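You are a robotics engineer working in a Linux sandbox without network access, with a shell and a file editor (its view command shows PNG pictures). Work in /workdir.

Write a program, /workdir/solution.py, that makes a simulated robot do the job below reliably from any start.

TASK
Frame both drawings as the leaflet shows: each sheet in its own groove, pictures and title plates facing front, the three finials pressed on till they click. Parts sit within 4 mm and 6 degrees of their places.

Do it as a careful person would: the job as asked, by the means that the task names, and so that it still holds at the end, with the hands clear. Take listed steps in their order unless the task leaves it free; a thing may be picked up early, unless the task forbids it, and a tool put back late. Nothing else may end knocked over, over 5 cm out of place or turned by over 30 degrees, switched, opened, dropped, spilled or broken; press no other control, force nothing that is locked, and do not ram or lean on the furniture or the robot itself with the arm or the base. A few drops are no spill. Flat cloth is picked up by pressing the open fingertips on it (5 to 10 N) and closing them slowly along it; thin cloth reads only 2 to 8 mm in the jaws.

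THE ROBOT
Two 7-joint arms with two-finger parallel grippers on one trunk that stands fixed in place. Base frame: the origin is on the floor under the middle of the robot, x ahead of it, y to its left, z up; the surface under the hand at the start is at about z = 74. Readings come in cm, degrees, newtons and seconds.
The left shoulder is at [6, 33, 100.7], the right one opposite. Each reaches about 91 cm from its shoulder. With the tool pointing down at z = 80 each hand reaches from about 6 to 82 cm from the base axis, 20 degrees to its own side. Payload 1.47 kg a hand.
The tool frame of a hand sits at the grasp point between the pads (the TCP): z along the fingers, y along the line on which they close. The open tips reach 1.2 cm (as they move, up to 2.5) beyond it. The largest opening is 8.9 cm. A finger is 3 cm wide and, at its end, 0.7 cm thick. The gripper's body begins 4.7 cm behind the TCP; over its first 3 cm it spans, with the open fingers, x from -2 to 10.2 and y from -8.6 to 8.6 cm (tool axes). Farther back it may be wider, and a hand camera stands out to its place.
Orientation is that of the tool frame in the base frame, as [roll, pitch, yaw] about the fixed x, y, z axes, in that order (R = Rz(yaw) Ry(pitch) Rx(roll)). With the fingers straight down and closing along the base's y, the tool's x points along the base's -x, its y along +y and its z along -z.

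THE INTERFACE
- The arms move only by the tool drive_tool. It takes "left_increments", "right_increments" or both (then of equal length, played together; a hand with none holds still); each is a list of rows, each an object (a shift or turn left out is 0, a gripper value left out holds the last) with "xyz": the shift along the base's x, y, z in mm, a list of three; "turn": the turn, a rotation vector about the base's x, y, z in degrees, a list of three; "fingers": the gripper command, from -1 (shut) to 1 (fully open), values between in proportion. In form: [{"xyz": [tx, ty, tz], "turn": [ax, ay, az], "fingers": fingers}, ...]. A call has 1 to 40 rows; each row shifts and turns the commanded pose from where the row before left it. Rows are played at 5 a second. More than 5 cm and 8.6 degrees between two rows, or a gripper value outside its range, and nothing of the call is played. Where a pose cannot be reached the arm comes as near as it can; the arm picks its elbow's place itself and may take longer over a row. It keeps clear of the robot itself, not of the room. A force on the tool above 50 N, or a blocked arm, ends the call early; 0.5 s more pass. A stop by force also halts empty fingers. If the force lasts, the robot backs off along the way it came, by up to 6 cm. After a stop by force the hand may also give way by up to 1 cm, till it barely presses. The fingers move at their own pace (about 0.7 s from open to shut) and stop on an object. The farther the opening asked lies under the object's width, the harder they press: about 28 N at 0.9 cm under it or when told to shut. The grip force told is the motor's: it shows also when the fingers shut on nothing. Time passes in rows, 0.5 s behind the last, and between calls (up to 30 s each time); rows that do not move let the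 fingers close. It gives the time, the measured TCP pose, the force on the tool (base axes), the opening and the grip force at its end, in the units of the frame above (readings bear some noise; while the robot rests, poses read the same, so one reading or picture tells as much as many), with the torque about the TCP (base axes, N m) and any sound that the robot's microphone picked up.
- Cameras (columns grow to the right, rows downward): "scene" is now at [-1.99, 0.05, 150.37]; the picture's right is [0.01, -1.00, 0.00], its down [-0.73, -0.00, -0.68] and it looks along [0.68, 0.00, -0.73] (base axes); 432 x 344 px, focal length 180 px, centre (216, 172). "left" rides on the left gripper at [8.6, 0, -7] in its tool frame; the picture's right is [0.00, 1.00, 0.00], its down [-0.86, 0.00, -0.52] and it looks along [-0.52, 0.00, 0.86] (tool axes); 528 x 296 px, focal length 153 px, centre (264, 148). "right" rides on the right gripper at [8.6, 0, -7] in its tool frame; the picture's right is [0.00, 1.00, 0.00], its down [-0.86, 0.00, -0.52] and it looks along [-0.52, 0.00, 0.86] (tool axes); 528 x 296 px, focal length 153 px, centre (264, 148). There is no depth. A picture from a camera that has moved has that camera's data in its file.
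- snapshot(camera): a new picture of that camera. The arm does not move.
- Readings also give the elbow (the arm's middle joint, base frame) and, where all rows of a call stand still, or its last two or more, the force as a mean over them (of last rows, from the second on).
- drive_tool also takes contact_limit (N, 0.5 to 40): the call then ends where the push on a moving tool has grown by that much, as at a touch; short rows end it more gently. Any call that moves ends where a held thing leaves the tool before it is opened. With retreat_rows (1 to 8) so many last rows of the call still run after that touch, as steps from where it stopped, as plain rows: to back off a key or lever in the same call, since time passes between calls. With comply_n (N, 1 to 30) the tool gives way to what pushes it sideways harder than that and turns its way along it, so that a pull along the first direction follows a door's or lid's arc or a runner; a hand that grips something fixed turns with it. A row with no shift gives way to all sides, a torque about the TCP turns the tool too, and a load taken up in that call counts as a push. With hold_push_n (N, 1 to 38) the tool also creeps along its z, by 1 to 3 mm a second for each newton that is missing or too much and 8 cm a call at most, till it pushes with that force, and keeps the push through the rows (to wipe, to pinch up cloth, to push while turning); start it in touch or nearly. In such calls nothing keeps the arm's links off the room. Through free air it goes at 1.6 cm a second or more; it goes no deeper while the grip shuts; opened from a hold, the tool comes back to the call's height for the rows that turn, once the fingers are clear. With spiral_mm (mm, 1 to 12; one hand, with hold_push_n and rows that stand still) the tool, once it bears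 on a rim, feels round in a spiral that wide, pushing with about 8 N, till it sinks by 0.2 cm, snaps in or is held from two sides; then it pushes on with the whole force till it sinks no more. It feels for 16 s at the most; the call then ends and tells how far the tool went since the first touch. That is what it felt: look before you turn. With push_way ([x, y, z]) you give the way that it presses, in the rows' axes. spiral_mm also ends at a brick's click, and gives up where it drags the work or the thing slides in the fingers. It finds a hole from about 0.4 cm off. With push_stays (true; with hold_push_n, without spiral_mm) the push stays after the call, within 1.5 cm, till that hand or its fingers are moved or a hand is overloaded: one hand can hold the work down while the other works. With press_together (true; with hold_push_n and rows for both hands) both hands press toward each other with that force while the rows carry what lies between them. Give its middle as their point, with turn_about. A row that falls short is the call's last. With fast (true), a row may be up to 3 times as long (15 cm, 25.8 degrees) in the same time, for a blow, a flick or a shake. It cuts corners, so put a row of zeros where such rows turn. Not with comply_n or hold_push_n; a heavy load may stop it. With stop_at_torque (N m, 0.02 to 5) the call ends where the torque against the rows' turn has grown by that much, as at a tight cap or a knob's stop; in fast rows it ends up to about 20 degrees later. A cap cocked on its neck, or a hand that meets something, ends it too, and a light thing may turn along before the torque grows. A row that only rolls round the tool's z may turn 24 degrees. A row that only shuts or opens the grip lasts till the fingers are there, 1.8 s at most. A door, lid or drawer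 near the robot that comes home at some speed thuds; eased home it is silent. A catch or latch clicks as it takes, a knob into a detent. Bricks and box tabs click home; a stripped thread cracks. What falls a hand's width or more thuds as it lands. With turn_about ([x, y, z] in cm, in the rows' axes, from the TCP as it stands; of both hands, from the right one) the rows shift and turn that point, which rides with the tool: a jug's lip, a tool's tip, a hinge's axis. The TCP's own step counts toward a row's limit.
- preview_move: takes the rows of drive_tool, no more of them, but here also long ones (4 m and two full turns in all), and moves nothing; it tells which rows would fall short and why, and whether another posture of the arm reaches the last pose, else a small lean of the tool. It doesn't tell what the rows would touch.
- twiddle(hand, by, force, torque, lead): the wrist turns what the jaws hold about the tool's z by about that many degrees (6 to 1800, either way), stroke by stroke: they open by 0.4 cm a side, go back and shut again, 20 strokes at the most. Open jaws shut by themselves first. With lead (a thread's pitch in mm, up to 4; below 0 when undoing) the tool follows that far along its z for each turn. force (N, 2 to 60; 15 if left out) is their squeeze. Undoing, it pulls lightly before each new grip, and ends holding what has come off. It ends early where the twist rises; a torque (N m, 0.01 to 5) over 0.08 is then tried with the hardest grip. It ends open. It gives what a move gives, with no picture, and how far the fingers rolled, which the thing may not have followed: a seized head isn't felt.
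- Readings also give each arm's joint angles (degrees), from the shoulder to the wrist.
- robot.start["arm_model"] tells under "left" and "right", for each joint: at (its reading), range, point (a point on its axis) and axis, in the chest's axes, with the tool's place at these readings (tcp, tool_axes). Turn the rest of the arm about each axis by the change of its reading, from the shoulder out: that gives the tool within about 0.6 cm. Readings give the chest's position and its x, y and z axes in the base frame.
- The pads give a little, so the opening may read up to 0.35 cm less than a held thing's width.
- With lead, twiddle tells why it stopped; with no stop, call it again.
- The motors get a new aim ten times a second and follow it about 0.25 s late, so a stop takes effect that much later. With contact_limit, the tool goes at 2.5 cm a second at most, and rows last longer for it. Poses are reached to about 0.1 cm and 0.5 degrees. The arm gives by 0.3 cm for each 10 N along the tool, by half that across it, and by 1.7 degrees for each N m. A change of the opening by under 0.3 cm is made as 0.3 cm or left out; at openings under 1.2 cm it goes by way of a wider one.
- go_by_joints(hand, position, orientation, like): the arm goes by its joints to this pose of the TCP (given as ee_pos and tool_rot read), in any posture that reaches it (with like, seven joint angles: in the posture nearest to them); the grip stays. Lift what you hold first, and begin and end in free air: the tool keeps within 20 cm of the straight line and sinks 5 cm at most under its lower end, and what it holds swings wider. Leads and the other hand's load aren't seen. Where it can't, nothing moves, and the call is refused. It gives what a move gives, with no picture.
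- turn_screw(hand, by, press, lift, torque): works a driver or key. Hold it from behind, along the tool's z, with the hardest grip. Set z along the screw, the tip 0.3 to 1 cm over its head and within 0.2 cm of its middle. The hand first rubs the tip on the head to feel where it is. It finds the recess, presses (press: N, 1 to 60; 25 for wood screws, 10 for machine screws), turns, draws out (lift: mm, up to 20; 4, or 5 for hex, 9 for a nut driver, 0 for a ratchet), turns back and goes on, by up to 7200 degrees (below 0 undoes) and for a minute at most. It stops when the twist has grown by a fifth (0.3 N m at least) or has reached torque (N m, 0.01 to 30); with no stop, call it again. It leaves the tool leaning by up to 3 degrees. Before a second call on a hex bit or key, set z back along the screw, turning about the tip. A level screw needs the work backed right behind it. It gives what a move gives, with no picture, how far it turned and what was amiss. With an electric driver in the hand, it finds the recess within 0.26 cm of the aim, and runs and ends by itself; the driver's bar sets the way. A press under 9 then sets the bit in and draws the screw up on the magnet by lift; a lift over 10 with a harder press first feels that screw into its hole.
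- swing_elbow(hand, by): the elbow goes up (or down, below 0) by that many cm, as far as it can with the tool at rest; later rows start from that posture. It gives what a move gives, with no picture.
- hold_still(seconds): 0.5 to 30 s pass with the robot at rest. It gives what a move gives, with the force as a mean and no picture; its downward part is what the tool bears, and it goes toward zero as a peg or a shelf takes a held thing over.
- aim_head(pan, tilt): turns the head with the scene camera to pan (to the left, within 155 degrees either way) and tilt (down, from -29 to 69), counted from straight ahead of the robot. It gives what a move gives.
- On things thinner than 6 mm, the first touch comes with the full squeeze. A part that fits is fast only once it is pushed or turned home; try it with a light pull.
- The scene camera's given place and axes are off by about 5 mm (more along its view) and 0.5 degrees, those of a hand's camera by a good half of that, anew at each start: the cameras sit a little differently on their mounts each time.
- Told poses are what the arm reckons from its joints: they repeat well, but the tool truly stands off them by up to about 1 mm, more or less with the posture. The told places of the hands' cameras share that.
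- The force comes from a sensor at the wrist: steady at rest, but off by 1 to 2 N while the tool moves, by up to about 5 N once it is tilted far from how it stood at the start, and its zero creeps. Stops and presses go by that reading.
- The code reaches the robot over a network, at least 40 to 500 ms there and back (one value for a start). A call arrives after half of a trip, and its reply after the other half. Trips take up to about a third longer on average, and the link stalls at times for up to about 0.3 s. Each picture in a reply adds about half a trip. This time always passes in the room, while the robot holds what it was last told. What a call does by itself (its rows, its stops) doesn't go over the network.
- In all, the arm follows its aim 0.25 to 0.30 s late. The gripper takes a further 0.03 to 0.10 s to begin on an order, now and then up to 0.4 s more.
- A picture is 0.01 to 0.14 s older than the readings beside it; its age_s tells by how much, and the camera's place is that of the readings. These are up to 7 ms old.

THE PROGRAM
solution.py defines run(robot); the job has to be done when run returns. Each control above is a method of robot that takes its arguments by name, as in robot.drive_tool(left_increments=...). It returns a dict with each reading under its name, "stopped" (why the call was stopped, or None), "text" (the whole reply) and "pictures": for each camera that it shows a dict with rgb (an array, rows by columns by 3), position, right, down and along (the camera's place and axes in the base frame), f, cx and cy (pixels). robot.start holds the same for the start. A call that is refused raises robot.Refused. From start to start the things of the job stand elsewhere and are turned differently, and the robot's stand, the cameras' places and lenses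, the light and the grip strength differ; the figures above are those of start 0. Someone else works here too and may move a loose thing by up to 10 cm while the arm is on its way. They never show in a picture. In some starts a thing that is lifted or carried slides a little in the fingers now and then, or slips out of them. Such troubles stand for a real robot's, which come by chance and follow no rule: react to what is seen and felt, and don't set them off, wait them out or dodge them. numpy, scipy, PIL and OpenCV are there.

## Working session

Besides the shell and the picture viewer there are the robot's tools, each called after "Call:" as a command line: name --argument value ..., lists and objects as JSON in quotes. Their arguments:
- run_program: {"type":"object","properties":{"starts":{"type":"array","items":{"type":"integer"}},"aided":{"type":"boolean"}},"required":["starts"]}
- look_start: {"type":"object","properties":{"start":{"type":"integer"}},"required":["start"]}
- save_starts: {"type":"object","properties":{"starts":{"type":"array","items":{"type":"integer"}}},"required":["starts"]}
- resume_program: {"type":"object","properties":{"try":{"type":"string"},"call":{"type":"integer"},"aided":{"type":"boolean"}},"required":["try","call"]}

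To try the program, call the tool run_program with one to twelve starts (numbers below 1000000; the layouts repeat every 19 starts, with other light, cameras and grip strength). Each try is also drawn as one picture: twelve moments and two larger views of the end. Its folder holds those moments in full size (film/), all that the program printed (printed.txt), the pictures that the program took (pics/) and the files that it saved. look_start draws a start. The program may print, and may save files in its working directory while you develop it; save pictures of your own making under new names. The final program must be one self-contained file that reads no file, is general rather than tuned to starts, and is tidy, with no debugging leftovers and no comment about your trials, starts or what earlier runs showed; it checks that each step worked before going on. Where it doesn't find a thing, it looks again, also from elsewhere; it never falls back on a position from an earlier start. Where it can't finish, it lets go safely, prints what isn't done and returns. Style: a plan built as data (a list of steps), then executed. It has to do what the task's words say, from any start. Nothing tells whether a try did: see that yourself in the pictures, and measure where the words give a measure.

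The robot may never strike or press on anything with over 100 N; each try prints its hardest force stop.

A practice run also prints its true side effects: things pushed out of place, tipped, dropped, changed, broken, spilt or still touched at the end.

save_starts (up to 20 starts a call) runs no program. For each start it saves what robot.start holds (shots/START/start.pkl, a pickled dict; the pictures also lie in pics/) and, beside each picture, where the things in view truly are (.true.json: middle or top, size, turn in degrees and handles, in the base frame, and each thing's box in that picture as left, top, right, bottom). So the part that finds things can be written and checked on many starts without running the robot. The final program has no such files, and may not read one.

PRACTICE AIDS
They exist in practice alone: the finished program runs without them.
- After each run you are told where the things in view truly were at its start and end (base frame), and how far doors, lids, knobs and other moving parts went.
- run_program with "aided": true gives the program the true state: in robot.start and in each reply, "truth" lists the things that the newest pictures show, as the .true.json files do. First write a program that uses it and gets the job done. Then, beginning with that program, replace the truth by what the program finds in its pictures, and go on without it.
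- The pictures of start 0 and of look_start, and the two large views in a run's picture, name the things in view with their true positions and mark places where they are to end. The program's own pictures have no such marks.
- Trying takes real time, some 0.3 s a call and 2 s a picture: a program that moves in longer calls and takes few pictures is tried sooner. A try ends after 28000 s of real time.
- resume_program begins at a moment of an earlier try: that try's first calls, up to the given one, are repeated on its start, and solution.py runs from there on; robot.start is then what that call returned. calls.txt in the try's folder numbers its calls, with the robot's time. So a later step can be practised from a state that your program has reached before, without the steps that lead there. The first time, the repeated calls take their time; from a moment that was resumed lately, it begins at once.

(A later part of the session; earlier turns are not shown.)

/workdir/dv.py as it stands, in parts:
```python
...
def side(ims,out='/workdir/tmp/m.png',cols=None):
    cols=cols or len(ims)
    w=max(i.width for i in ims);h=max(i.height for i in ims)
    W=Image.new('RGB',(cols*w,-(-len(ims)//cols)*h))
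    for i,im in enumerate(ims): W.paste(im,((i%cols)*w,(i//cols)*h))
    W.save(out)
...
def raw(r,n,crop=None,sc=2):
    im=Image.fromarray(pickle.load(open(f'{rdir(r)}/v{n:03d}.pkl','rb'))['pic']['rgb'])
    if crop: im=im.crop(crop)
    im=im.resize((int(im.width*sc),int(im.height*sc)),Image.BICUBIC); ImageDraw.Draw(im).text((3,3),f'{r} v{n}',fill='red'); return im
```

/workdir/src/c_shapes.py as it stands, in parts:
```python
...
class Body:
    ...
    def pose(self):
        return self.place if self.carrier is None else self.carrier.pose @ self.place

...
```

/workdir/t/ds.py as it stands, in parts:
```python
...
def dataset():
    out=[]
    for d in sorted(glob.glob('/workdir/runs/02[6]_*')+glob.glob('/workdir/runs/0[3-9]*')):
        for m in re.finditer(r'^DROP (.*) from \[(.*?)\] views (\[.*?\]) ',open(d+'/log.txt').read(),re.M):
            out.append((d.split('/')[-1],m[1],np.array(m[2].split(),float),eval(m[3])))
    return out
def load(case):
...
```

```bash
cd /workdir && cat src/k_fit.py src/l_sheets.py src/z_plan.py
```

```text
# ---------------------------------------------------------------------------- taking and fitting parts

AWKWARD = 60


def seat_of(shop, part):
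    return shop.plinth.pose @ part.seat


def locate(shop, part):
    """Makes sure of where a part is before it is reached for."""
    if part.known and (part.carrier is not None or inspect(shop, part)):
        return
    if part.known:
        part.lose()
    spot = part.last_seen[:3, 3]
    hand = shop.hands_for(spot)[0]
    views = overview(shop, hand, spot)
    for carrier, place in ((shop.racks[part.side], part.home), (shop.plinth, part.seat)):
        if apart(carrier.pose @ place, part.last_seen)[0] < 22 and presence(shop, part, views, carrier.pose @ place) > 0.55:
            part.put(carrier.pose @ place, carrier)
            return
    for wider in (None, *shop.hands.values()):
        if wider is not None:
            park(shop, hand)
            hand = wider
            views += [view for x in (45, 68) for view in overview(shop, hand, (x, 28 * hand.sign), (0, 90))]
        seen = hunt(shop, part, views, *((spot, 26) if wider is None else ()))
        if seen.merit > 0.45:
            part.put(seen.pose)
            if inspect(shop, part):
                return
            part.lose()
    raise Trouble(f"the {part.name} is not to be found")


def seat_stance(shop, hand, part):
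    return Stance(shop, hand, part, seat_of(shop, part), 0.6 * part.kind.inside)


def best_carry(shop, part):
    """The best way to the seat: with the hand on the part's side, or with the other one where that is awkward."""
    best = None
    for extra, hand in zip((0, 12), shop.hands_for(part.middle)):
        limit = np.inf if best is None else best.cost - extra
        if limit > 18:
            carry = plan_carry(Stance(shop, hand, part, part.pose), seat_stance(shop, hand, part), limit)
            best = best if carry is None else carry._replace(cost=carry.cost + extra)
    return best


def free_place(shop, part, hand, turn):
    """A pose in which a part, turned so, rests on the table near a hand and clear of all else; or None."""
    others, at = Obstacles(shop.things(part)), turn @ pose(-part.shape.middle)
    at = moved(at, (TABLE - underside(part.shape, at)) * Z)
    spots = [moved(at, (x, y * hand.sign, 0)) for x, y in ((38, 32), (36, 42), (36, 24), (46, 46), (32, 14))]
    return next((spot for spot in spots if others.gap(part.shape, spot) > 3.5), None)


def levelled_off(at):
    """The turn of a pose, with whichever of its axes is most nearly upright set quite upright."""
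    axis = at[:3, np.abs(at[2, :3]).argmax()]
    return pose(axes=Rotation.align_vectors([Z], [axis * np.sign(axis[2])])[0].as_matrix() @ at[:3, :3])


def stopover(shop, part, limit):
    """A carry to a place on the table from which the part goes to its seat at less than this cost in all; or None."""
    hand, best = shop.hands_for(part.middle)[0], None
    start, seat = Stance(shop, hand, part, part.pose), seat_stance(shop, hand, part)
    for turn in part.kind.stops:
        place = free_place(shop, part, hand, turn)
        second = place is not None and plan_carry(Stance(shop, hand, part, place), seat, min(limit, AWKWARD))
        first = second and plan_carry(start, Stance(shop, hand, part, place, 0.2), limit - second.cost)
        if first:
            best, limit = first._replace(stop=place), first.cost + second.cost - 8
    return best


def choose_carry(shop, part):
    """The way to the seat or, where that is awkward, to a place where the part lies better."""
    carry = best_carry(shop, part)
    if carry is None or carry.cost > AWKWARD:
        carry = stopover(shop, part, np.inf if carry is None else carry.cost) or carry
    if carry is None:
        raise Blocked(f"the {part.name} cannot be taken as it lies")
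    return carry


def confirm(shop, part, view):
    """Corrects a part's place by a view from just above it. Raises if it is no longer there."""
    if part.carrier is not None:
        anchor(shop, part.carrier, view, part.middle)
        there = presence(shop, part, [view], part.pose) > 0.3
    else:
        fit = fit_edges([(part.shape, SAME)], part.pose, [0.12, 0.12, 0.05, 0.3, 0.3, 1.0], [view], shop.things(part), pose(part.middle))
        there = Evidence([view], part.shape.colours[0], shop.things(part)).overlap(Placed(part.shape, fit.pose)) * fit.share > 0.15
        part.put(fit.pose)
    if not there:
        part.lose()
        raise Trouble(f"the {part.name} is not where it was")


def take(shop, part, carry):
    """Grips a part and lifts it out."""
    hand, hold = carry.hand, carry.hold
    grip = inverse(part.pose) @ carry.take
    part.shunned.append((hand, carry.take))
    travel(shop, hand, above(shop, hand, carry.take, hold.opening), hold.opening, [at_height(carry.leave, carry.take[2, 3] + 10)])
    confirm(shop, part, shop.look(hand.side))
    goal = part.pose @ grip
    hand.move(*map(hand.chain.within_reach, stations(hand.aim, at_height(goal, hand.aim[2, 3] - 1.2), pace=1.0)), rest=1)
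    descent = [*map(hand.chain.within_reach, stations(hand.aim, goal, pace=0.5)[:-1]), goal]
    hand.move(*map(hand.corrected, descent), contact_limit=5)
    if hand.pose[2, 3] < goal[2, 3] + 0.35:
        missed = untwist(inverse(hand.pose) @ goal) * (1, 0, 1, 0, 1, 0)
        hand.fingers(0)
        if abs(hand.opening - hold.width) < min(0.4, 0.6 * hold.width):
            part.doubt = (0.07, part.kind.wobble) if part.carrier is not None else (0.12, max(part.kind.wobble, 1.0))
            part.place = part.gripped = twist(missed) @ inverse(grip)
            part.carrier, part.carry, part.folds = hand, carry, part.folds[:0]
            part.shunned.pop()
            hand.nudge(2.0 * Z, pace=0.7)
            return
        hand.fingers(hold.opening)
    hand.move(above(shop, hand, goal, hold.opening))
    part.lose()
    raise Trouble(f"the {part.name} could not be gripped")


def check_grip(hand, part):
    if hand.opening < 0.12:
        raise Slipped(f"the {hand.side} hand lost the {part.name}")


def measure(shop, hand, part):
    """Looks at the frame and at how the part sits in the fingers."""
    check_grip(hand, part)
    mouth = apply(seat_of(shop, part), (part.kind.mouth + part.shape.low[2]) * Z)
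    views = [shop.look(hand.side)]
    anchor(shop, shop.plinth, views[0], mouth)
    if part.shape.radius > 8 and part.kind is not TOP_RAIL:
        scene = shop.look("scene")
        fit = refit(shop, shop.plinth, [scene], shop.plinth.pose, [0.15, 0.15, 0.15, 0.02, 0.02, 0.02], pose(mouth))
        if fit.share > 0.5:
            scene.camera.offset = inverse(scene.told) @ shop.plinth.pose @ inverse(fit.pose) @ scene.pose
            views.append(scene)
    others, pieces = shop.things(part), [(part.shape, SAME)]
    spread = [part.doubt[0], 0.02, 0.15, 0.1, part.doubt[1], 0.15]
    fits = [(fit_edges(pieces, moved(hand.pose @ part.gripped, -slide * Z), spread, views, others, hand.pose), slide)
            for slide in np.arange(0, 3, 0.4)]
    wariness = fits[0][0].length * 0.035
    fit, _ = max(fits, key=lambda pair: pair[0].support - 0.35 * pair[0].length - wariness * (pair[1] + 1.5 * (pair[1] > 0)))
    if fit.share > 0.3:
        part.put(fit.pose, hand)


def aim_over_seat(shop, hand, part, height, offset=(0, 0)):
    """The pose to tell the hand so that its part stands this high over the seat."""
    seat = seat_of(shop, part)
    target = min((seat @ turn for turn in part.kind.alike), key=lambda at: apart(at, part.pose)[1])
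    return hand.corrected(moved(target, seat[:3, :3] @ (*offset, height)) @ inverse(part.place))


def height_over_seat(shop, part):
    return (inverse(seat_of(shop, part)) @ part.pose)[2, 3]


def lowest_height(shop, hand, part):
    """How near to its seat the part can be brought before the fingers meet something."""
    obstacles = shop.obstacles(hand, part)
    return next((z for z in np.arange(-0.8, part.kind.mouth, 0.1)
                 if obstacles.gap(gripper(round(hand.opening, 1)), aim_over_seat(shop, hand, part, z)) > 0.1), part.kind.mouth)


def insert(shop, hand, part):
    """Brings the held part over its seat and lowers it in; where it meets a rim, tries beside that spot."""
    kind, carry = part.kind, part.carry
    leave = min(seat_stance(shop, hand, part).tools(carry.hold), key=lambda tool: apart(tool, carry.leave)[1], default=carry.leave)
    hover = moved(leave, (kind.mouth + SLIDE + 1.0) * Z)
    if kind is TOP_RAIL:
        hover = moved(hover, -4.5 * shop.plinth.pose[:3, 1])
    travel(shop, hand, above(shop, hand, moved(hover, -3 * Z), carry.hold.opening))
    measure(shop, hand, part)
    if kind is TOP_RAIL:
        hand.move(aim_over_seat(shop, hand, part, height_over_seat(shop, part)))
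    hand.move(aim_over_seat(shop, hand, part, kind.mouth + 1.0), pace=1.0, contact_limit=5)
    for count in range(24):
        if count % 6 == 0:
            hand.move(rest=1)
            measure(shop, hand, part)
        offset = 0.6 * np.sqrt(count) * heading(137.5 * count)[:2] * kind.play
        floor = lowest_height(shop, hand, part)
        hand.move(aim_over_seat(shop, hand, part, kind.mouth + 0.35, offset), pace=1.0, rest=1)
        first = max(floor, kind.mouth - 1.2)
        met = hand.move(aim_over_seat(shop, hand, part, first, offset), pace=0.2, contact_limit=3.5)
        if not met and first > floor:
            hand.nudge((floor - first) * Z, pace=0.5 if first - floor > 2 else 0.2, contact_limit=6)
        check_grip(hand, part)
        if height_over_seat(shop, part) < kind.inside:
            return
        hand.nudge((kind.mouth + 0.5 - height_over_seat(shop, part)) * Z, pace=1.0)
    raise Trouble(f"the {part.name} does not go in")


def let_go(shop, hand, opening):
    hand.fingers(opening)
    hand.nudge(1.5 * Z, pace=0.7)
    hand.move(above(shop, hand, hand.aim, opening), rest=1)


def set_down(shop, hand, part, place):
    """Lowers the held part onto the table."""
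    goal, opening = place @ inverse(part.place), part.carry.hold.opening
    travel(shop, hand, above(shop, hand, moved(goal, 1.5 * Z), opening))
    hand.move(hand.corrected(moved(goal, -0.5 * Z)), pace=0.25, contact_limit=3)
    check_grip(hand, part)
    part.put(place)
    let_go(shop, hand, opening)


def check_seated(shop, hand, part):
    view = shop.look(hand.side)
    anchor(shop, shop.plinth, view, part.middle)
    if presence(shop, part, [view], part.pose) < 0.3:
        part.lose()
        raise Trouble(f"the {part.name} is not in its place")


def fit_part(shop, name):
    """Takes a part from where it is and puts it into its seat."""
    part = shop.parts[name]
    for _ in range(5):
        if not part.held:
            locate(shop, part)
            if part.carrier is shop.plinth:
                return
            take(shop, part, choose_carry(shop, part))
        hand, carry = part.carrier, part.carry
        if carry.stop is not None:
            set_down(shop, hand, part, carry.stop)
            continue
        insert(shop, hand, part)
        part.place, part.carrier = part.seat, shop.plinth
        let_go(shop, hand, carry.hold.opening)
        check_seated(shop, hand, part)
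    if part.carrier is not shop.plinth:
        raise Trouble(f"the {name} does not come to lie well")


def press_finial(shop, name):
    """Presses a finial down with the shut fingertips till it clicks."""
    fit_part(shop, name)
    part = shop.parts[name]
    top = apply(part.pose, FINIAL.high[2] * Z)
    hand = shop.hands_for(top + 3 * SIGNS[part.side] * Y)[0]
    touch = pointing_down(top + tip_reach(0) * Z, bearing(top - hand.chain.points[0]))
    travel(shop, hand, above(shop, hand, touch, 3.0), 3.0)
    check_seated(shop, hand, part)
    touch = pose(apply(part.pose, FINIAL.high[2] * Z) + tip_reach(0) * Z, touch[:3, :3])
    hand.move(moved(touch, 1.2 * Z), opening=0.0, rest=3)
    free = hand.force
    shop.link.heard("snap")
    hand.move(moved(touch, -0.6 * Z), pace=0.2, contact_limit=3)
    start, clicked = hand.pose, False
    for _ in range(16):
        clicked, push = shop.link.heard("snap"), (hand.force - free)[2]
        if clicked or push > 46.5 or hand.pose[2, 3] < touch[2, 3] - 1.5:
            break
        drift = (start[:3, 3] - hand.pose[:3, 3]) * (1, 1, 0)
        hand.nudge(drift - np.clip((48 - push) * 0.04, 0.1, 0.4) * Z, pace=0.12, rest=1)
    hand.move(moved(start, 0.5 * Z), pace=0.7)
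    hand.move(above(shop, hand, start, 0.0))
    if not clicked:
        raise Trouble(f"the {name} did not click")


# ---------------------------------------------------------------------------- picking up a sheet that has fallen

FINGERTIP, BITE, RAISED = 0.7, 2.0, 62.0

# path: tool poses from free air to the grip; grip: the last of them in the frame of the raised sheet
Lift = namedtuple("Lift", "path opening grip pried")


class Edge:
    """One edge of a sheet. It is raised about the hinge: a frame on the lower face at the opposite edge,
    with z toward this edge and y out of the upper face."""

    def __init__(self, at, quarter, aside, camera):
        self.at, self.quarter, self.aside, self.camera = at, quarter, aside, camera
        self.length = SHEET_WIDTH if quarter % 2 else SHEET_HEIGHT
        middle = at @ shift(z=SHEET_HEIGHT / 2) @ spin(Y, 90 * quarter)
        self.hinge = middle @ (SAME if middle[2, 1] > 0 else HALF_TURN) @ shift(aside, -SHEET_THICKNESS / 2, -self.length / 2)
        self.slope = np.degrees(np.arctan2(self.hinge[2, 2], self.hinge[2, 1]))

    def sheet(self, slope):
        """The pose of the sheet when it is raised to a slope."""
        return self.hinge @ spin(X, self.slope - slope) @ inverse(self.hinge) @ self.at

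    def tool(self, slope, pitch, depth, gap, opening, above=0.0):
        """The tool at a pitch, with the edge at a slope, `depth` inside the fingertips and `gap` over the lower pad."""
        corner = self.hinge @ spin(X, self.slope - slope) @ shift(0, above, self.length)
        return corner @ spin(X, slope - pitch) @ spin(Y, 180) @ shift(0, opening / 2 - gap, depth - tip_reach(opening)) @ self.camera

    def ending(self, path, slope, opening, pried=False):
        grip = self.tool(slope, slope, BITE, (opening - SHEET_THICKNESS) / 2, opening)
        return Lift(path + [grip], opening, inverse(self.sheet(slope)) @ grip, pried)

    def pinch(self, opening=2.2):
        """Straight over the edge of a sheet that stands steeply."""
        return self.ending([self.tool(self.slope, self.slope, -2.0, (opening - SHEET_THICKNESS) / 2, opening)], self.slope, opening)

    def scoop(self, pitch, depth, opening=3.0):
        """With one finger under an edge that is off the ground, and up with it."""
        hook = [self.tool(self.slope, pitch, inside, 0.25, opening) for inside in (depth - 3.5, depth)]
        arc = [self.tool(*angles, depth, 0.0, opening) for angles in np.linspace((self.slope + 3, pitch), (RAISED - 6, RAISED), 9)]
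        return self.ending(hook + arc, RAISED, opening)

    def pry(self, opening=4.0):
        """A flat sheet is pushed against a rack and up with the back of one finger, and sinks onto the other."""
        def pushing(slope, depth=0.0, beyond=0.0):
            pitch = np.interp(slope, (10, 82), (90, 55))
            return self.tool(slope, pitch, depth, opening + FINGERTIP + beyond, opening, SHEET_THICKNESS / 2)

        path = [pushing(0, -2.5, 1.2), pushing(0, 0, 1.2)] + [pushing(slope) for slope in np.linspace(0, 82, 37)]
        return self.ending(path + [moved(path[-1], 0.6 * Z)], RAISED + 8, opening, True)


def effort_along(hand, path, opening, obstacles):
    """What speaks against a path that is come to from above; infinite where the gripper has no room or the arm fails."""
    marks = path[:2] + path[2:-1:max(1, len(path) // 8)] + path[-1:]
    gaps = []
    for tool in marks + [moved(path[0], z * Z) for z in RISES[1:]]:
        gaps.append(obstacles.gap(gripper(opening), tool))
        if gaps[-1] < 0.1 or lean(tool) > MOST_LEAN:
            return np.inf
    ends = [(joints, hand.chain.follow(marks, joints)) for joints in postures(hand, path[0], obstacles)]
    return min((max(strain(first), strain(last)) for first, last in ends if last is not None), default=np.inf) + 3 / np.mean(gaps)


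def lay_down(shop, hand, part):
    """Lays the held sheet flat on a free spot of the table, face up if that can be."""
    others, obstacles, choices = Obstacles(shop.things(part)), shop.obstacles(hand, part), []
    for x, y, yaw, face in itertools.product((32, 38), range(-40, 41, 10), range(0, 360, 45), (-90, 90)):
        flat = shift(x, y, TABLE + SHEET_THICKNESS / 2) @ spin(Z, yaw) @ spin(X, face) @ pose(-part.shape.middle)
        if others.gap(part.shape, flat) > 1.5:
            lifts = [Edge(flat, quarter, 0, camera) for quarter in range(4) for camera in (SAME, HALF_TURN)]
            edge = min(lifts, key=lambda edge: apart(edge.pinch().grip, inverse(part.place))[1])
            start = edge.sheet(RAISED) @ inverse(part.place)
            path = [start] + [edge.tool(*angles, 0.8, 0.0, 3.0) for angles in np.linspace((RAISED - 6, RAISED), (8, 45), 7)]
            path.append(path[-1] @ shift(z=-3))
            choices.append((6 * (face > 0) + 0.1 * abs(y - 20 * hand.sign), path, flat))
    best = (np.inf, None, None)
    for cost, path, flat in sorted(choices, key=lambda choice: choice[0]):
        if cost < best[0]:
            cost += effort_along(hand, [moved(tool, 0.3 * Z) for tool in path], 3.0, obstacles)
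            best = min(best, (cost, path, flat), key=lambda choice: choice[0])
    _, path, flat = best
    if path is None:
        raise Blocked(f"there is no room to lay the {part.name} down")
    travel(shop, hand, moved(path[0], 3 * Z), onward=path)
    hand.move(moved(path[0], -0.3 * Z), pace=0.3, contact_limit=3)
    check_grip(hand, part)
    part.put(flat)
    hand.fingers(3.0)
    with contextlib.suppress(Slipped):
        hand.move(*path[1:], pace=1.2, contact_limit=6)
    hand.move(above(shop, hand, hand.aim, 3.0))


# ---------------------------------------------------------------------------- the plan

Step = namedtuple("Step", "stage words action arguments")
TRIES, ROUNDS = 4, 3


def clear_hands(shop):
    for hand in shop.hands.values():
        park(shop, hand)


def make_plan():
    """The steps in the leaflet's order. Those of one stage may be done in any order."""
    def stage(kind, places, action=fit_part):
        return [Step(kind, f"fit the {place} {kind}", action, (f"{place} {kind}",)) for place in places]

    return [Step("survey", "find the kit", survey, ()),
            Step("plinth", "set the plinth ready", bring_plinth, ()),
            *stage("post", ("left", "right", "middle")),
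            *stage("backing", SIGNS),
            *stage("drawing", SIGNS),
            *stage("mount", SIGNS),
            *stage("pane", SIGNS),
            *stage("rail", ("top",)),
            *stage("finial", ("right", "left", "middle"), press_finial),
            *stage("title plate", SIGNS),
            Step("end", "take the hands clear", clear_hands, ())]


def regain(shop):
    """After trouble: takes the hands out of the way and looks for what has been moved."""
    for hand in shop.hands.values():
        hand.aim = hand.pose
        for part in shop.carried_by(hand):
            if hand.opening < 0.12:
                part.lose()
    clear_hands(shop)
    find_stands(shop)


def empty_hands(shop):
    """Puts down what a hand still holds and takes the hands clear."""
    with contextlib.suppress(Trouble):
        for part in [part for part in shop.parts.values() if part.held]:
            place = free_place(shop, part, part.carrier, levelled_off(part.pose))
            if place is not None:
                set_down(shop, part.carrier, part, place)
        clear_hands(shop)


def attempt(shop, step):
    """Does one step, trying again after trouble; tells whether it is done."""
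    for _ in range(TRIES):
        try:
            step.action(shop, *step.arguments)
            return True
        except Trouble as trouble:
            print(f"{step.words}: {trouble}")
            if isinstance(trouble, Blocked):
                break
        with contextlib.suppress(Trouble):
            regain(shop)
    empty_hands(shop)
    return False


def run(robot):
    shop, waiting = Shop(robot), make_plan()
    while waiting:
        stage = [step for step in waiting if step.stage == waiting[0].stage]
        for step in stage * ROUNDS:
            if step in waiting and attempt(shop, step):
                waiting.remove(step)
        if any(step in waiting for step in stage):
            print("Not done: " + "; ".join(step.words for step in waiting))
            return
    print("The frame is built.")
```

```bash
cd /workdir && cat devlog.py res.py mk.sh; cat tmp/x1.py tmp/dropx.py; cat t/ds.py
```

```text
# ---- dev logging
import pickle as _pk, time as _tm, traceback as _tb
np.set_printoptions(precision=2,suppress=True,linewidth=200)
_LOG=open('log.txt','w'); _N=[0,0]; _S=[None]
def _log(*a): print(*a,file=_LOG,flush=True)
def _state(shop):
    def car(b): return None if b.carrier is None else getattr(b.carrier,'name',None) or b.carrier.side
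    return {'bodies':{b.name:(b.place,car(b),getattr(b,'last_seen',None),getattr(b,'gripped',None),getattr(b,'doubt',None)) for b in [shop.plinth,*shop.racks.values(),*shop.parts.values()]},
            'cams':{n:(c.offset,c.white) for n,c in shop.cameras.items()},'aims':{n:h.aim for n,h in shop.hands.items()}}
_call=Link.call
def _c(self,name,**k):
    _N[1]+=1; o=_call(self,name,**k); sd=k.get('hand') or ('left' if 'left_increments' in k else 'right'); rows=k.get(sd+'_increments',[])
    _log(f"   c{_N[1]} t{o['t']:.1f} {name[:5]} {sd[0]} n{len(rows)}",o[sd+'_ee_pos'],'F',o[sd+'_contact_force'],'op',o[sd+'_opening'],(o['stopped'] or '')[:45],o.get('heard') or '')
    return o
Link.call=_c
def _look(self,name):
    _S[0]=self; got={}
    rb=self.link.robot
    class P:
        def snapshot(_,camera): got['o']=rb.snapshot(camera=camera); return got['o']
    self.link.robot=P()
    try: v=_look0(self,name)
    finally: self.link.robot=rb
    _N[0]+=1; _N[1]+=1; v.n=_N[0]; v.truth=got['o'].get('truth'); _T[0]=v.truth
    _pk.dump({'pic':got['o']['pictures'][name],'cam':name,'last':{k:x for k,x in self.link.last.items() if k not in('pictures','arm_model')},'truth':v.truth,'state':_state(self)},open(f'v{_N[0]:03d}.pkl','wb'))
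    _log(f'   c{_N[1]} view {_N[0]} {name}'); return v
_look0=Shop.look; Shop.look=_look; _T=[None]
def _err(b):
    if not _T[0] or not b.known: return ''
    key={'drawing':'study','pane':'pane','plate':'plate','plinth':'plinth'}.get(getattr(getattr(b,'kind',None),'name','plinth'),getattr(getattr(b,'kind',None),'name',''))
    m=b.middle if b.shape is not PLINTH else apply(b.pose,-1.2*Z); c=[t for t in _T[0] if key in t['name']]
    if not c: return ''
    t=min(c,key=lambda t:np.linalg.norm(m-t['centre'])); return f"err {m-t['centre']} yaw {wrap(bearing(b.pose[:3,0])-t['yaw']):.1f} tilt {t['tilt']}"
def _wrap(name,fmt):
    f=globals()[name]
    def g(*a,**k):
        t0=_tm.process_time(); pre=fmt(a,None,True) if fmt.__code__.co_argcount==3 else None
        try: r=f(*a,**k)
        except Trouble as e: _log(f' !{name}: {e}'); raise
        _log(f' {name}',fmt(a,r,pre) if fmt.__code__.co_argcount==3 else fmt(a,r),f'[{_tm.process_time()-t0:.1f}s]'); return r
    globals()[name]=g
_wrap('anchor',lambda a,r:f'{a[1].name} share {r.share:.2f} len {r.length:.0f} at {a[1].pose[:3,3]} {bearing(a[1].pose[:3,0]):.1f} '+(_err(a[1]) if a[1].shape is PLINTH else ''))
_wrap('presence',lambda a,r:f'{a[1].name} {r:.2f}')
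_wrap('hunt',lambda a,r:f'{a[1].name} {r.merit:.2f} {apply(r.pose,a[1].shape.middle)} up {r.pose[2,:3]}')
_wrap('best_way_round',lambda a,r:f'{a[1].name} {r.merit:.2f} {apply(r.pose,a[1].shape.middle)} up {r.pose[2,:3]}')
_wrap('stripes',lambda a,r:f'{r}')
_wrap('inspect',lambda a,r:f'{a[1].name} {r} '+_err(a[1]))
_wrap('find_stand',lambda a,r:f'{a[1].name} {r} '+(f'{a[1].pose[:3,3]} {bearing(a[1].pose[:3,0]):.1f}' if r else ''))
_wrap('learn_mount',lambda a,r:f'{untwist(a[1][0].camera.offset)}')
_wrap('best_shove',lambda a,r:f'{r[0].side} cost {r[1].cost} n {len(r[2])}/{len(a[2])} to {r[2][-1][:3,3]} {bearing(r[2][-1][:3,0]):.0f}')
_wrap('choose_carry',lambda a,r:r and f'{r.hand.side} cost {r.cost:.1f} hold {r.hold.cost} w {r.hold.width} cam {bearing(r.take[:3,0]):.0f} lean {lean(r.take):.0f} -> {bearing(r.leave[:3,0]):.0f} {lean(r.leave):.0f} {r.stop is not None}')
_wrap('measure',lambda a,r,pre:a[2].place.copy() if pre is True else f'{a[2].name} moved in tool {untwist(a[2].place@inverse(pre))} over seat {untwist(inverse(seat_of(a[0],a[2]))@a[2].pose)[:5]} '+_err(a[2]))
_attempt=attempt
def attempt(shop,step):
    _S[0]=shop
    if _FROM:
        if step.words!=_FROM[0]: return True
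        st=_pk.loads(_FROM.pop()); _FROM.clear()
        B={b.name:b for b in [shop.plinth,*shop.racks.values(),*shop.parts.values()]}; B.update(shop.hands); B['rail']=B['top rail']
        for n,(pl,car,ls,gr,*db) in st['bodies'].items(): B[n].place,B[n].carrier,B[n].last_seen,B[n].gripped,B[n].doubt=pl,B.get(car),ls,gr,(db or [None])[0]
        for n,(o,w) in st['cams'].items(): shop.cameras[n].offset,shop.cameras[n].white=o,w
        for n,a in st['aims'].items(): shop.hands[n].aim=a
    _log('STEP',step.words,f'c{_N[1]}'); _pk.dump(_state(shop),open(f'state_c{_N[1]}.pkl','wb'))
    ok=_attempt(shop,step); _log('DONE' if ok else 'FAILED',step.words)
    return ok or (_SKIP and 'post' not in step.words and 'kit' not in step.words and 'plinth' not in step.words)
_FROM=[]; _SKIP=False
_regain=regain
def regain(shop):
    _log(' REGAIN'); _regain(shop)
_wrap('insert',lambda a,r:f'{a[2].name} height {height_over_seat(a[0],a[2]):.2f}')
_run=run
def run(robot):
    _pk.dump({k:v for k,v in robot.start.items() if k!='pictures'},open('start.pkl','wb'))
    try: _run(robot)
    except SystemExit: pass
    except Exception: print(_tb.format_exc()[-900:]); _log(_tb.format_exc())
    print('calls',_N[1],'views',_N[0],'cpu',round(_tm.process_time()))
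# usage: res.py RUN "step words" -> writes tmp/extra.py, prints the call number
import sys,glob,re,pickle
d=glob.glob(f'/workdir/runs/{sys.argv[1]}')[0]
m=re.search(r'STEP ('+sys.argv[2]+r'[^\n]*) c(\d+)',open(d+'/log.txt').read())
open('/workdir/tmp/extra.py','w').write(f'_FROM[:]=[{m[1]!r},{open(f"{d}/state_c{m[2]}.pkl","rb").read()!r}]; _N[1]={m[2]}\n')
print(d.split('/')[-1],m[1],'call',m[2])
#!/bin/bash
# usage: mk.sh [extra.py ...]  -> solution.py (sources + logging)
cat src/[a-z]_*.py devlog.py "$@" > solution.py
def _tr(shop,key='backing'):
    v=shop.look('scene'); _log('TRUTH',[(t['centre'],t['yaw'],t['tilt']) for t in v.truth if key in t['name']])
def _exp(shop,name):
    part=shop.parts[name]; rack=shop.racks['left']
    take(shop,part,choose_carry(shop,part)); hand=part.carrier
    lay_down(shop,hand,part); _log('LAID',part.middle,part.pose[:3,2]); _tr(shop)
    _log('INSPECT',inspect(shop,part)); _pk.dump(_state(shop),open(f'state_c{_N[1]}.pkl','wb')); _log('STEP fit the left backing',f'c{_N[1]}')
    raise SystemExit
_mp=make_plan
def make_plan(): return [s._replace(action=_exp) if s.words=='fit the left backing' else s for s in _mp()]
import random as _r
_FP=fit_part; _PF=press_finial
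def _release(shop,hand,goal,rng):
    path=best_route(shop,hand,goal) 
    if path is None: return False
    path=stations(hand.aim,*path); k=rng.randrange(1,len(path)+1); P=[hand.aim]+path[:k+1]
    rows=[{"xyz":(10*w).tolist(),"turn":t.tolist()} for w,t in map(between,P,P[1:])]; rows[k-1]['fingers']=min(1,2*(hand.opening+1.2)/8.9-1)
    shop.link.call('drive_tool',**{hand.side+'_increments':rows}); hand.aim=P[-1]; hand.fingers(0)
    _log('RELEASED',k,len(path)); return True
def _dropper(shop,name):
    part=shop.parts[name]; seed=str(round(shop.racks['left'].pose[0,3],2))
    r=_r.Random(part.kind.name+seed); side=r.choice(['left','right']); go=r.random()<0.75
    if 'post' in name or not go or (part.side!=side and 'rail' not in name) or 'middle' in name or (part.kind.name in('rail','finial') and r.random()<0.5): return _FP(shop,name)
    locate(shop,part); take(shop,part,choose_carry(shop,part)); hand=part.carrier
    hover=moved(part.carry.leave,(part.kind.mouth+SLIDE+1.0)*Z)
    _release(shop,hand,above(shop,hand,moved(hover,-3*Z),2.2),r)
    part.lose(); park(shop,hand); spot=part.last_seen[:3,3]; hand=shop.hands_for(spot)[0]
    views=[shop.look('scene')]+overview(shop,hand,spot,(0,45,90,-45))
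    key={'drawing':'study'}.get(part.kind.name,part.kind.name); c=[t for t in views[-2].truth if key in t['name']] if views else []
    _log('DROP',name,'from',spot,'views',[v.n for v in views],[(t['centre'],t['yaw'],t['tilt']) for t in c]); park(shop,hand)
_mp=make_plan
def make_plan(): return [s._replace(action=_dropper) if s.action in (_FP,_PF) else s for s in _mp()]
TRIES=2; ROUNDS=1; _SKIP=True
exec(open('/workdir/dv.py').read())
import re
def dataset():
    out=[]
    for d in sorted(glob.glob('/workdir/runs/02[6]_*')+glob.glob('/workdir/runs/0[3-9]*')):
        for m in re.finditer(r'^DROP (.*) from \[(.*?)\] views (\[.*?\]) ',open(d+'/log.txt').read(),re.M):
            out.append((d.split('/')[-1],m[1],np.array(m[2].split(),float),eval(m[3])))
    return out
def load(case):
    r,name,spot,ns=case
    sh,v=replay(r,ns[-1]); vs=[replay(r,n)[1] for n in ns[:-1]]+[v]
    p=sh.parts[name]; key={'drawing':'pot s' if p.side=='left' else 'leaf s','plate':'gold' if p.side=='left' else 'silver'}.get(p.kind.name,p.kind.name)
    T={tuple(t['centre']):t for x in vs for t in x.truth if key in t['name']}
    known=[q.middle for q in sh.parts.values() if q.known and q.kind.name==p.kind.name]
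    T=[t for t in T.values() if all(np.linalg.norm(k-t['centre'])>1 for k in known)]
    t=min(T,key=lambda t:np.linalg.norm(spot[:2]-t['centre'][:2])) if T else None
    return sh,p,vs,t
```

```bash
cd /workdir && cat t/a6.py dv.py; ls runs | tail -30; nproc
```

```text
exec(open('/workdir/t/ds.py').read())
D=dataset()
sel=[int(a) for a in sys.argv[1:]] or range(len(D))
for i in sel:
    sh,p,vs,t=load(D[i])
    if t is None: continue
    t0=time.time(); s=hunt(sh,p,vs[1:],D[i][2],26); m=apply(s.pose,p.shape.middle); zz=apply(s.pose,p.shape.corners)[:,2]
    print(i,p.name,f'merit {s.merit:.2f} err',m-t['centre'],'z err',np.array([zz.min(),zz.max()])-t['foot_top_z'],f'tilt {np.degrees(np.arccos(abs(s.pose[2,2]))):.0f}/{min(t["tilt"],180-t["tilt"])} [{time.time()-t0:.1f}s]',flush=True)
# offline development helpers
import glob,pickle,json,sys,time
src=''.join(open(f).read() for f in sorted(glob.glob('/workdir/src/[a-z]_*.py')))
exec(compile(src,'all','exec'),globals())
from PIL import Image, ImageDraw
np.set_printoptions(precision=2,suppress=True,linewidth=200)
def rundir(s): return f'/workdir/runs/{"013" if s<10 else "014"}_start{s}'
def toolpose(last,side): return pose(last[side+'_ee_pos'],Rotation.from_euler('xyz',last[side+'_tool_rot'],degrees=True).as_matrix())
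def loadview(f,cam):
    o=pickle.load(open(f,'rb')); last=o['last']
    scr=[Placed(gripper(last[s+'_opening']),toolpose(last,s)) for s in('left','right')]
    v=View(cam,o['pic'],scr); v.last=last; v.truth=o['truth']; v.file=f
    return v
def overlay(v,things,others=(),crop=None,sc=3,col='lime',at=None,label=None):
    l,t,r,b=crop or (0,0,*v.size)
    im=Image.fromarray(v.rgb.astype(np.uint8)).crop((l,t,r,b)).resize((int((r-l)*sc),int((b-t)*sc)),Image.BICUBIC); D=ImageDraw.Draw(im)
    for th in things:
        p=v.probe([th],[x for x in things if x is not th]+list(others),2)
        if p is None: continue
        for px,n,ln in zip(p.pixels,p.normals,p.lengths):
            d=n[::-1]*(-1,1)*ln*2.2; a=(px-d-(l,t))*sc; e=(px+d-(l,t))*sc
            D.line([*a,*e],fill=col)
    if label: D.text((3,3),label,fill='red')
    return im
def side(ims,out='/workdir/tmp/m.png',cols=None):
    cols=cols or len(ims)
    w=max(i.width for i in ims);h=max(i.height for i in ims)
    W=Image.new('RGB',(cols*w,-(-len(ims)//cols)*h))
    for i,im in enumerate(ims): W.paste(im,((i%cols)*w,(i//cols)*h))
    W.save(out)
def truths(s):
    T={}
    for f in glob.glob(rundir(s)+'/*.pkl'):
        for t in pickle.load(open(f,'rb'))['truth']: T[(t['name'],tuple(t['centre']))]=t
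    return list(T.values())
def true_rack(T,sign):
    t=[t for t in T if ('pot s' if sign>0 else 'leaf s') in t['name']][0]; b=[t for t in T if 'backing' in t['name'] and t['centre'][1]*sign>0][0]
    R=spin(Z,t['yaw']+90); return pose(np.array(t['centre'][:2]+[75.8])-apply(R,[-10.5,6*sign,0]),R[:3,:3])
def true_plinth(T):
    t=[t for t in T if 'plinth' in t['name']][0]; return pose(t['centre'][:2]+[76.4])@spin(Z,t['yaw'])
def restore(sh,st):
    B={b.name:b for b in [sh.plinth,*sh.racks.values(),*sh.parts.values()]}; B.update(sh.hands); B['rail']=B['top rail']
    for n,(pl,car,ls,*gr) in st['bodies'].items():
        B[n].gripped,B[n].doubt=(gr+[None,None])[:2]; B[n].place=pl; B[n].carrier=B.get(car); B[n].last_seen=ls
    for n,(o,w) in st['cams'].items(): sh.cameras[n].offset=o; sh.cameras[n].white=w
    for n,a in st['aims'].items(): sh.hands[n].aim=a
def rdir(r): return glob.glob(f'/workdir/runs/{r}')[0] if '_' in str(r) else glob.glob(f'/workdir/runs/{int(r):03d}_*')[0]
def replay(r,n,state=None):
    """shop as it was when view n was taken, and that view"""
    d=rdir(r); o=pickle.load(open(f'{d}/v{n:03d}.pkl','rb'))
    class Rb:
        start=pickle.load(open(f'{d}/start.pkl','rb'))
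        class Refused(Exception): pass
        def snapshot(self,camera): return {'pictures':{camera:o['pic']}}
    sh=Shop(Rb()); sh.link.last=dict(o['last']); restore(sh,o['state']); v=sh.look(o['cam']); v.truth=o['truth']; v.n=n
    if state is not None: restore(sh,pickle.load(open(f'{d}/state_c{state}.pkl','rb')))
    return sh,v
def setpose(sh,h,g,q=None):
    q=h.rest if q is None else q
    l=sh.link.last; l[h.side+'_ee_pos']=g[:3,3]; l[h.side+'_tool_rot']=Rotation.from_matrix(g[:3,:3]).as_euler('xyz',degrees=True); l[h.side+'_joint angles']=q; h.aim=g
def parked(sh):
    for h in sh.hands.values(): setpose(sh,h,h.park)
def raw(r,n,crop=None,sc=2):
    im=Image.fromarray(pickle.load(open(f'{rdir(r)}/v{n:03d}.pkl','rb'))['pic']['rgb'])
    if crop: im=im.crop(crop)
    im=im.resize((int(im.width*sc),int(im.height*sc)),Image.BICUBIC); ImageDraw.Draw(im).text((3,3),f'{r} v{n}',fill='red'); return im
021_start6
021_start8
022_start16
023_start16
024_start16
025_start10
025_start11
025_start13
025_start14
025_start2
025_start8
026_start1
026_start12
026_start2
026_start5
026_start7
026_start8
027_start20
027_start21
027_start22
027_start23
027_start24
027_start25
027_start26
027_start27
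027_start28
027_start29
027_start35
027_start36
028_start26
2
```

```bash
cd /workdir && cat > t/a8.py <<'E'
exec(open('/workdir/t/ds.py').read())
D=dataset()
for i in range(len(D)):
    sh,p,vs,t=load(D[i])
    if t is None: print(i,D[i][0],p.name,None); continue
    print(i,D[i][0],p.name,'from',D[i][2],'at',t['centre'],'tilt',t['tilt'],'z',t['foot_top_z'],'plinth',sh.plinth.pose[:2,3],'rack',sh.racks[p.side].pose[:2,3])
E
./py t/a8.py; grep -n -B12 -A6 "left the tool" runs/027_start22/log.txt | cut -c1-170 | head -60;  grep -n -B6 -A2 "left the tool" runs/026_start7/log.txt runs/021_start6/log.txt runs/027_start36/log.txt | cut -c1-190
```

```text
0 026_start1 right backing from [ 55.61 -16.69  96.43] at [64.1, -6.6, 74.1] tilt 90 z [74.0, 74.3] plinth [51.78 -7.04] rack [ 61.94 -37.07]
1 026_start1 left drawing from [52.83  6.51 96.37] at [51.4, 26.1, 81.2] tilt 90 z [75.8, 86.6] plinth [51.78 -7.04] rack [61.85 22.99]
2 026_start1 right drawing from [ 51.49 -43.02  84.41] at [51.8, -43.0, 81.1] tilt 3 z [74.4, 87.9] plinth [51.78 -7.04] rack [ 62.   -37.04]
3 026_start1 left mount from [55.85 29.   88.39] at [45.6, 28.2, 75.7] tilt 100 z [74.1, 77.2] plinth [51.78 -7.04] rack [61.9  23.02]
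4 026_start1 left pane from [60.37 28.99 96.53] at [60.2, 29.0, 81.1] tilt 3 z [74.4, 87.9] plinth [51.8  -7.02] rack [61.86 23.01]
5 026_start1 right finial None
6 026_start1 left title plate from [51.46 18.88 96.1 ] at [53.5, 19.0, 75.9] tilt 90 z [75.8, 76.1] plinth [51.85 -7.01] rack [62.   22.91]
7 026_start12 right backing from [ 65.26 -40.12  88.55] at [63.7, -40.1, 81.8] tilt 28 z [75.8, 87.9] plinth [51.91 -3.01] rack [ 62.13 -34.08]
8 026_start12 left drawing from [52.85 14.83 96.4 ] at [58.7, 22.0, 78.5] tilt 111 z [75.8, 81.1] plinth [51.91 -3.01] rack [61.98 28.04]
9 026_start12 right mount from [52.95 -8.8  96.42] at [64.2, -16.9, 76.2] tilt 73 z [74.0, 78.4] plinth [51.92 -3.  ] rack [ 61.74 -34.12]
10 026_start12 right title plate from [ 50.54 -26.74  96.16] at [49.1, -30.3, 76.2] tilt 79 z [75.8, 76.7] plinth [48.83  0.98] rack [ 61.63 -34.17]
11 026_start2 right backing from [ 64.98 -33.1   88.49] at [62.6, -33.1, 81.8] tilt 21 z [75.5, 88.2] plinth [51.83  2.92] rack [ 61.92 -27.05]
12 026_start2 left drawing from [53.55  8.81 93.47] at [52.9, 8.6, 92.7] tilt 42 z [84.1, 101.4] plinth [51.83  2.92] rack [62.   33.08]
13 026_start2 right drawing from [ 52.95 -10.64  96.43] at [43.3, -15.8, 76.3] tilt 109 z [74.0, 78.6] plinth [51.83  2.92] rack [ 61.96 -27.01]
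14 026_start2 left pane from [60.43 39.01 84.46] at [67.7, 38.5, 75.9] tilt 90 z [75.8, 76.1] plinth [51.76  2.73] rack [62.05 33.03]
15 026_start2 top rail from [53.15  2.73 95.57] at [62.9, 1.7, 74.6] tilt 0 z [74.0, 75.2] plinth [51.76  2.73] rack [ 61.38 -27.05]
16 026_start5 left backing from [64.98 33.9  88.48] at [65.4, 36.3, 82.5] tilt 0 z [75.8, 89.3] plinth [51.34 -2.65] rack [61.97 27.95]
17 026_start5 right backing from [ 56.3  -16.27  96.47] at [67.3, -46.8, 75.6] tilt 101 z [74.0, 77.2] plinth [51.34 -2.65] rack [ 61.13 -32.78]
18 026_start5 right pane from [ 59.91 -38.89  96.51] at [60.1, -38.8, 81.2] tilt 0 z [74.4, 87.9] plinth [51.34 -2.65] rack [ 61.08 -32.82]
19 026_start5 left title plate from [50.48 16.18 96.15] at [51.4, 23.9, 76.4] tilt 0 z [75.0, 77.8] plinth [51.29 -2.65] rack [62.09 27.98]
20 026_start7 left title plate from [47.89  2.14 88.9 ] at [47.5, 0.4, 77.8] tilt 1 z [76.4, 79.2] plinth [51.39 -3.55] rack [62.03 28.13]
21 026_start8 top rail from [ 55.46  -6.61 103.21] at [37.7, -2.9, 74.6] tilt 0 z [74.0, 75.2] plinth [54.01 -6.84] rack [ 71.99 -36.93]
22 026_start8 left title plate from [ 54.3    5.73 100.07] at [54.3, 9.7, 75.5] tilt 95 z [74.0, 77.0] plinth [53.99 -6.83] rack [71.85 22.97]
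23 026_start8 right title plate from [ 61.61 -32.83  78.01] at [33.8, -42.4, 107.9] tilt 16 z [106.5, 109.3] plinth [53.99 -6.83] rack [ 72.1  -36.89]
```

```bash
cd /workdir && for r in 027_start22 026_start7 021_start6 027_start36; do echo == $r; grep -n -B7 -A2 -m2 -E "held thing|thud" runs/$r/log.txt | cut -c1-150; done; grep -l "held thing" runs/*/log.txt; ls -d runs/*/ | wc -l
```

```text
== 027_start22
203-   c120 view 37 left
204- anchor left rack share 0.69 len 357 at [66.38 40.11 75.81] -1.2  [0.1s]
205- presence left backing 0.80 [0.0s]
206-   c121 t271.1 drive l n3 [69.47, 45.98, 91.15] F [-0.1, 0.0, -0.3] op 2.22  
207-   c122 t273.3 drive l n8 [69.46, 46.08, 87.37] F [0.3, 0.1, 0.0] op 2.22  
208-   c123 t274.5 drive l n1 [69.47, 46.07, 87.36] F [0.4, 0.0, -0.1] op 0.27  
209-   c124 t275.8 drive l n3 [69.42, 46.05, 89.4] F [0.1, 0.1, -0.9] op 0.27  
210:   c125 t278.2 drive l n16 [64.56, 34.17, 109.35] F [0.7, -0.4, -0.6] op 0.0 stopped in row 9 (left hand): the held thing  thud, thud
211- !insert: the left hand lost what it held
212- REGAIN
== 026_start7
399-   c247 view 74 right
400- anchor right rack share 0.85 len 220 at [ 61.11 -35.52  75.85] -3.0  [0.1s]
401- presence right pane 0.78 [0.0s]
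402-   c248 t458.3 drive r n3 [59.28, -41.44, 92.16] F [-0.4, 0.4, -0.5] op 2.2  
403-   c249 t461.1 drive r n10 [59.33, -41.43, 87.4] F [-0.1, -0.1, -0.5] op 2.2  
404-   c250 t462.4 drive r n1 [59.31, -41.43, 87.39] F [-0.3, 0.1, -0.3] op 0.28  
405-   c251 t463.9 drive r n3 [59.26, -41.43, 89.42] F [-0.3, 0.2, -1.0] op 0.28  
406:   c252 t466.0 drive r n16 [59.07, -40.69, 109.35] F [-0.9, 0.2, -0.1] op 0.0 stopped in row 6 (right hand): the held thing thud
407- !insert: the right hand lost what it held
408- REGAIN
--
581-   c359 view 105 right
582- anchor left rack share 0.75 len 221 at [62.03 28.13 75.85] 0.4  [0.1s]
583- presence left title plate 0.91 [0.0s]
584-   c360 t689.4 drive r n3 [50.41, 23.76, 81.37] F [-0.1, 0.0, -0.2] op 7.05  
585-   c361 t691.5 drive r n6 [50.61, 24.08, 78.58] F [-0.1, 0.0, 0.2] op 7.05  
586-   c362 t693.3 drive r n1 [50.59, 24.07, 78.57] F [-0.3, 0.3, 0.0] op 5.6  
587-   c363 t694.7 drive r n3 [50.56, 24.03, 80.54] F [-0.2, 0.7, -0.3] op 5.6  
588:   c364 t698.2 drive r n13 [46.99, 2.12, 91.51] F [-0.5, 0.3, -0.2] op 6.8  thud
589-   c365 t699.9 drive r n1 [46.95, 2.11, 91.41] F [-0.4, 0.1, -0.2] op 0.0  
590-RELEASED 12 15
== 021_start6
177-   c107 view 32 left
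178- anchor left rack share 0.66 len 362 at [66.91 33.05 75.82] 0.2  [0.1s]
179- presence left backing 0.74 [0.0s]
180-   c108 t192.9 drive l n3 [69.89, 39.09, 91.14] F [0.0, -0.2, 0.0] op 2.26  
181-   c109 t195.2 drive l n8 [69.88, 39.0, 87.37] F [0.1, 0.0, 0.1] op 2.26  
182-   c110 t196.3 drive l n1 [69.89, 39.0, 87.42] F [0.3, -0.1, 0.6] op 0.3  
183-   c111 t197.6 drive l n3 [69.89, 38.99, 89.45] F [0.2, 0.0, -0.2] op 0.3  
184:   c112 t200.2 drive l n16 [64.0, 25.84, 109.46] F [0.2, -0.1, 0.1] op 0.0 stopped in row 10 (left hand): the held thing thud
185- !insert: the left hand lost what it held
186- REGAIN
== 027_start36
113-   c65 view 20 right
114- anchor right rack share 0.70 len 365 at [ 67.09 -37.21  75.86] 1.5  [0.1s]
115- presence right post 0.94 [0.0s]
116-   c66 t137.3 drive r n3 [69.04, -33.39, 93.4] F [0.0, -0.1, 0.1] op 5.24  
117-   c67 t140.5 drive r n12 [69.06, -33.15, 87.62] F [-0.1, -0.1, 0.0] op 5.24  
118-   c68 t142.5 drive r n1 [69.05, -33.14, 87.63] F [0.0, -0.1, 0.2] op 2.99  
119-   c69 t143.8 drive r n3 [68.99, -33.15, 89.59] F [-0.1, -0.2, -0.7] op 2.99  
120:   c70 t145.9 drive r n9 [57.95, -21.56, 95.58] F [-0.1, 0.0, 0.5] op 0.0 stopped in row 7 (right hand): the held thing 
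121- !insert: the right hand lost what it held
122- REGAIN
--
156-   c87 view 27 left
157- anchor left rack share 0.78 len 215 at [67.   22.96 75.8 ] 0.3  [0.1s]
158- presence middle post 0.95 [0.0s]
159-   c88 t225.0 drive l n3 [68.99, 13.1, 93.32] F [0.3, -0.2, 0.1] op 5.2  
160-   c89 t228.1 drive l n12 [69.01, 13.2, 87.49] F [0.0, -0.5, 0.2] op 5.2  
161-   c90 t229.4 drive l n1 [69.02, 13.19, 87.53] F [-0.1, -0.3, 0.4] op 2.99  
162-   c91 t230.7 drive l n3 [69.02, 13.19, 89.6] F [0.0, -0.1, -0.5] op 2.99  
163:   c92 t232.8 drive l n10 [58.95, -2.49, 93.52] F [0.5, -0.1, 0.2] op 0.0 stopped in row 7 (left hand): the held thing  
164- !insert: the left hand lost what it held
165- REGAIN
runs/016_start2/log.txt
runs/017_start7/log.txt
runs/019_start15/log.txt
runs/019_start4/log.txt
runs/021_start16/log.txt
runs/021_start6/log.txt
runs/026_start2/log.txt
runs/026_start5/log.txt
runs/026_start7/log.txt
runs/027_start21/log.txt
runs/027_start22/log.txt
runs/027_start29/log.txt
runs/027_start36/log.txt
93
```

```bash
cd /workdir && for r in 016_start2 017_start7 019_start15 019_start4 021_start16 026_start2 026_start5 027_start21 027_start29; do echo == $r; grep -E "^STEP|held thing" runs/$r/log.txt | grep -B1 "held thing" | cut -c1-150; done; grep -c . runs/027_start2[19]/printed.txt; grep -h "moved in tool" runs/027*/log.txt | awk '{print}' | grep -v "over seat \[ *-\?0\.[0-9]* *-\?0\.[0-9]* *zzz" | python3 -c "
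import sys,re
for l in sys.stdin:
    m=re.search(r'measure (.*) moved in tool \[(.*?)\]',l); v=list(map(float,m[2].split()))
    if abs(v[2])>0.3: print(m[1],v)
"
```

```text
== 016_start2
STEP fit the left drawing c297
   c306 t563.8 drive l n15 [51.33, 39.4, 104.46] F [-0.4, 0.1, 0.2] op 0.0 stopped in row 4 (left hand): the held thing  
== 017_start7
STEP fit the left title plate c401
   c412 t772.4 drive r n17 [42.58, 2.25, 93.22] F [0.1, 0.3, -0.2] op 0.0 stopped in row 5 (right hand): the held thing thud
== 019_start15
STEP set the plinth ready c23
   c29 t77.5 drive r n13 [52.44, -4.33, 79.28] F [-0.2, -0.1, 0.2] op 0.0 stopped in row 9 (right hand): the held thing 
   c40 t105.6 drive r n8 [50.65, -2.85, 79.25] F [-1.0, 0.6, 2.6] op 0.0 stopped in row 6 (right hand): the held thing 
== 019_start4
STEP fit the left post c32
   c58 t198.6 drive l n3 [40.39, 28.71, 79.17] F [0.3, -0.1, -0.6] op 3.04 stopped in row 3 (left hand): the held thing  
== 021_start16
STEP set the plinth ready c23
   c29 t72.8 drive l n30 [51.57, -5.76, 79.25] F [-0.3, 0.8, 1.0] op 0.0 stopped in row 25 (left hand): the held thing 
== 026_start2
STEP fit the right mount c208
   c215 t370.4 drive r n15 [56.07, -33.13, 105.24] F [0.0, 0.0, -0.4] op 0.0 stopped in row 5 (right hand): the held thing 
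== 026_start5
STEP fit the left title plate c334
   c343 t658.9 drive r n11 [49.48, 16.16, 98.6] F [-0.5, 0.3, 1.0] op 0.0 stopped in row 8 (right hand): the held thing thud
== 027_start21
STEP set the plinth ready c23
   c29 t78.7 drive l n40 [51.92, 3.16, 79.28] F [0.0, -0.2, -0.1] op 0.0 stopped in row 30 (left hand): the held thing 
   c48 t138.8 drive l n28 [50.22, 2.79, 79.26] F [0.9, 0.3, 3.0] op 0.0 stopped in row 23 (left hand): the held thing 
== 027_start29
STEP set the plinth ready c23
   c31 t81.2 drive l n35 [47.54, -2.71, 79.25] F [0.2, 0.3, 1.6] op 0.0 stopped in row 6 (left hand): the held thing  
runs/027_start21/printed.txt:5
runs/027_start29/printed.txt:4
right post [-0.05, 0.01, 0.35, 0.02, -0.41, -0.04]
left title plate [0.07, -0.0, 0.69, 0.0, -1.79, -0.0]
right pane [-0.01, 0.02, 0.9, -0.02, -0.05, 0.02]
right pane [-0.01, 0.03, -0.86, 0.03, 0.09, 0.11]
right drawing [0.07, 0.03, 0.86, -0.01, 0.06, -0.0]
```

```bash
cd /workdir && cat > t/a9.py <<'E'
import glob,json
for s in range(19):
    T={}
    for f in glob.glob(f'/workdir/shots/{s}/pics/*.true.json')+glob.glob(f'/workdir/shots/{s}/*.true.json'):
        o=json.load(open(f)); o=o if isinstance(o,list) else o.get('things',o)
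        for t in o: T[(t['name'],tuple(t.get('centre',t.get('middle',()))))]=t
    print(s,[(n,c,t.get('size')) for (n,c),t in T.items() if not any(k in n for k in('post','study','plate','finial','backing','mount','pane','rail','plinth'))])
E
python3 t/a9.py | cut -c1-260; ls shots | head -30
```

```text
0 []
1 []
2 []
3 []
4 []
5 []
6 []
7 []
8 []
9 []
10 []
11 []
12 []
13 []
14 []
15 []
16 []
17 []
18 []
0
1
10
11
12
13
14
15
16
17
18
2
3
4
5
6
7
8
9
```

```bash
cd /workdir && cat > t/v.py <<'E'
exec(open('/workdir/dv.py').read())
side([raw('027_start%d'%s,1,(60,60,380,270),1.25) for s in (20,21,22,23,24,25,26,27,28,29,35,36)],cols=4)
E
./py t/v.py
```

```text
(no output)
```

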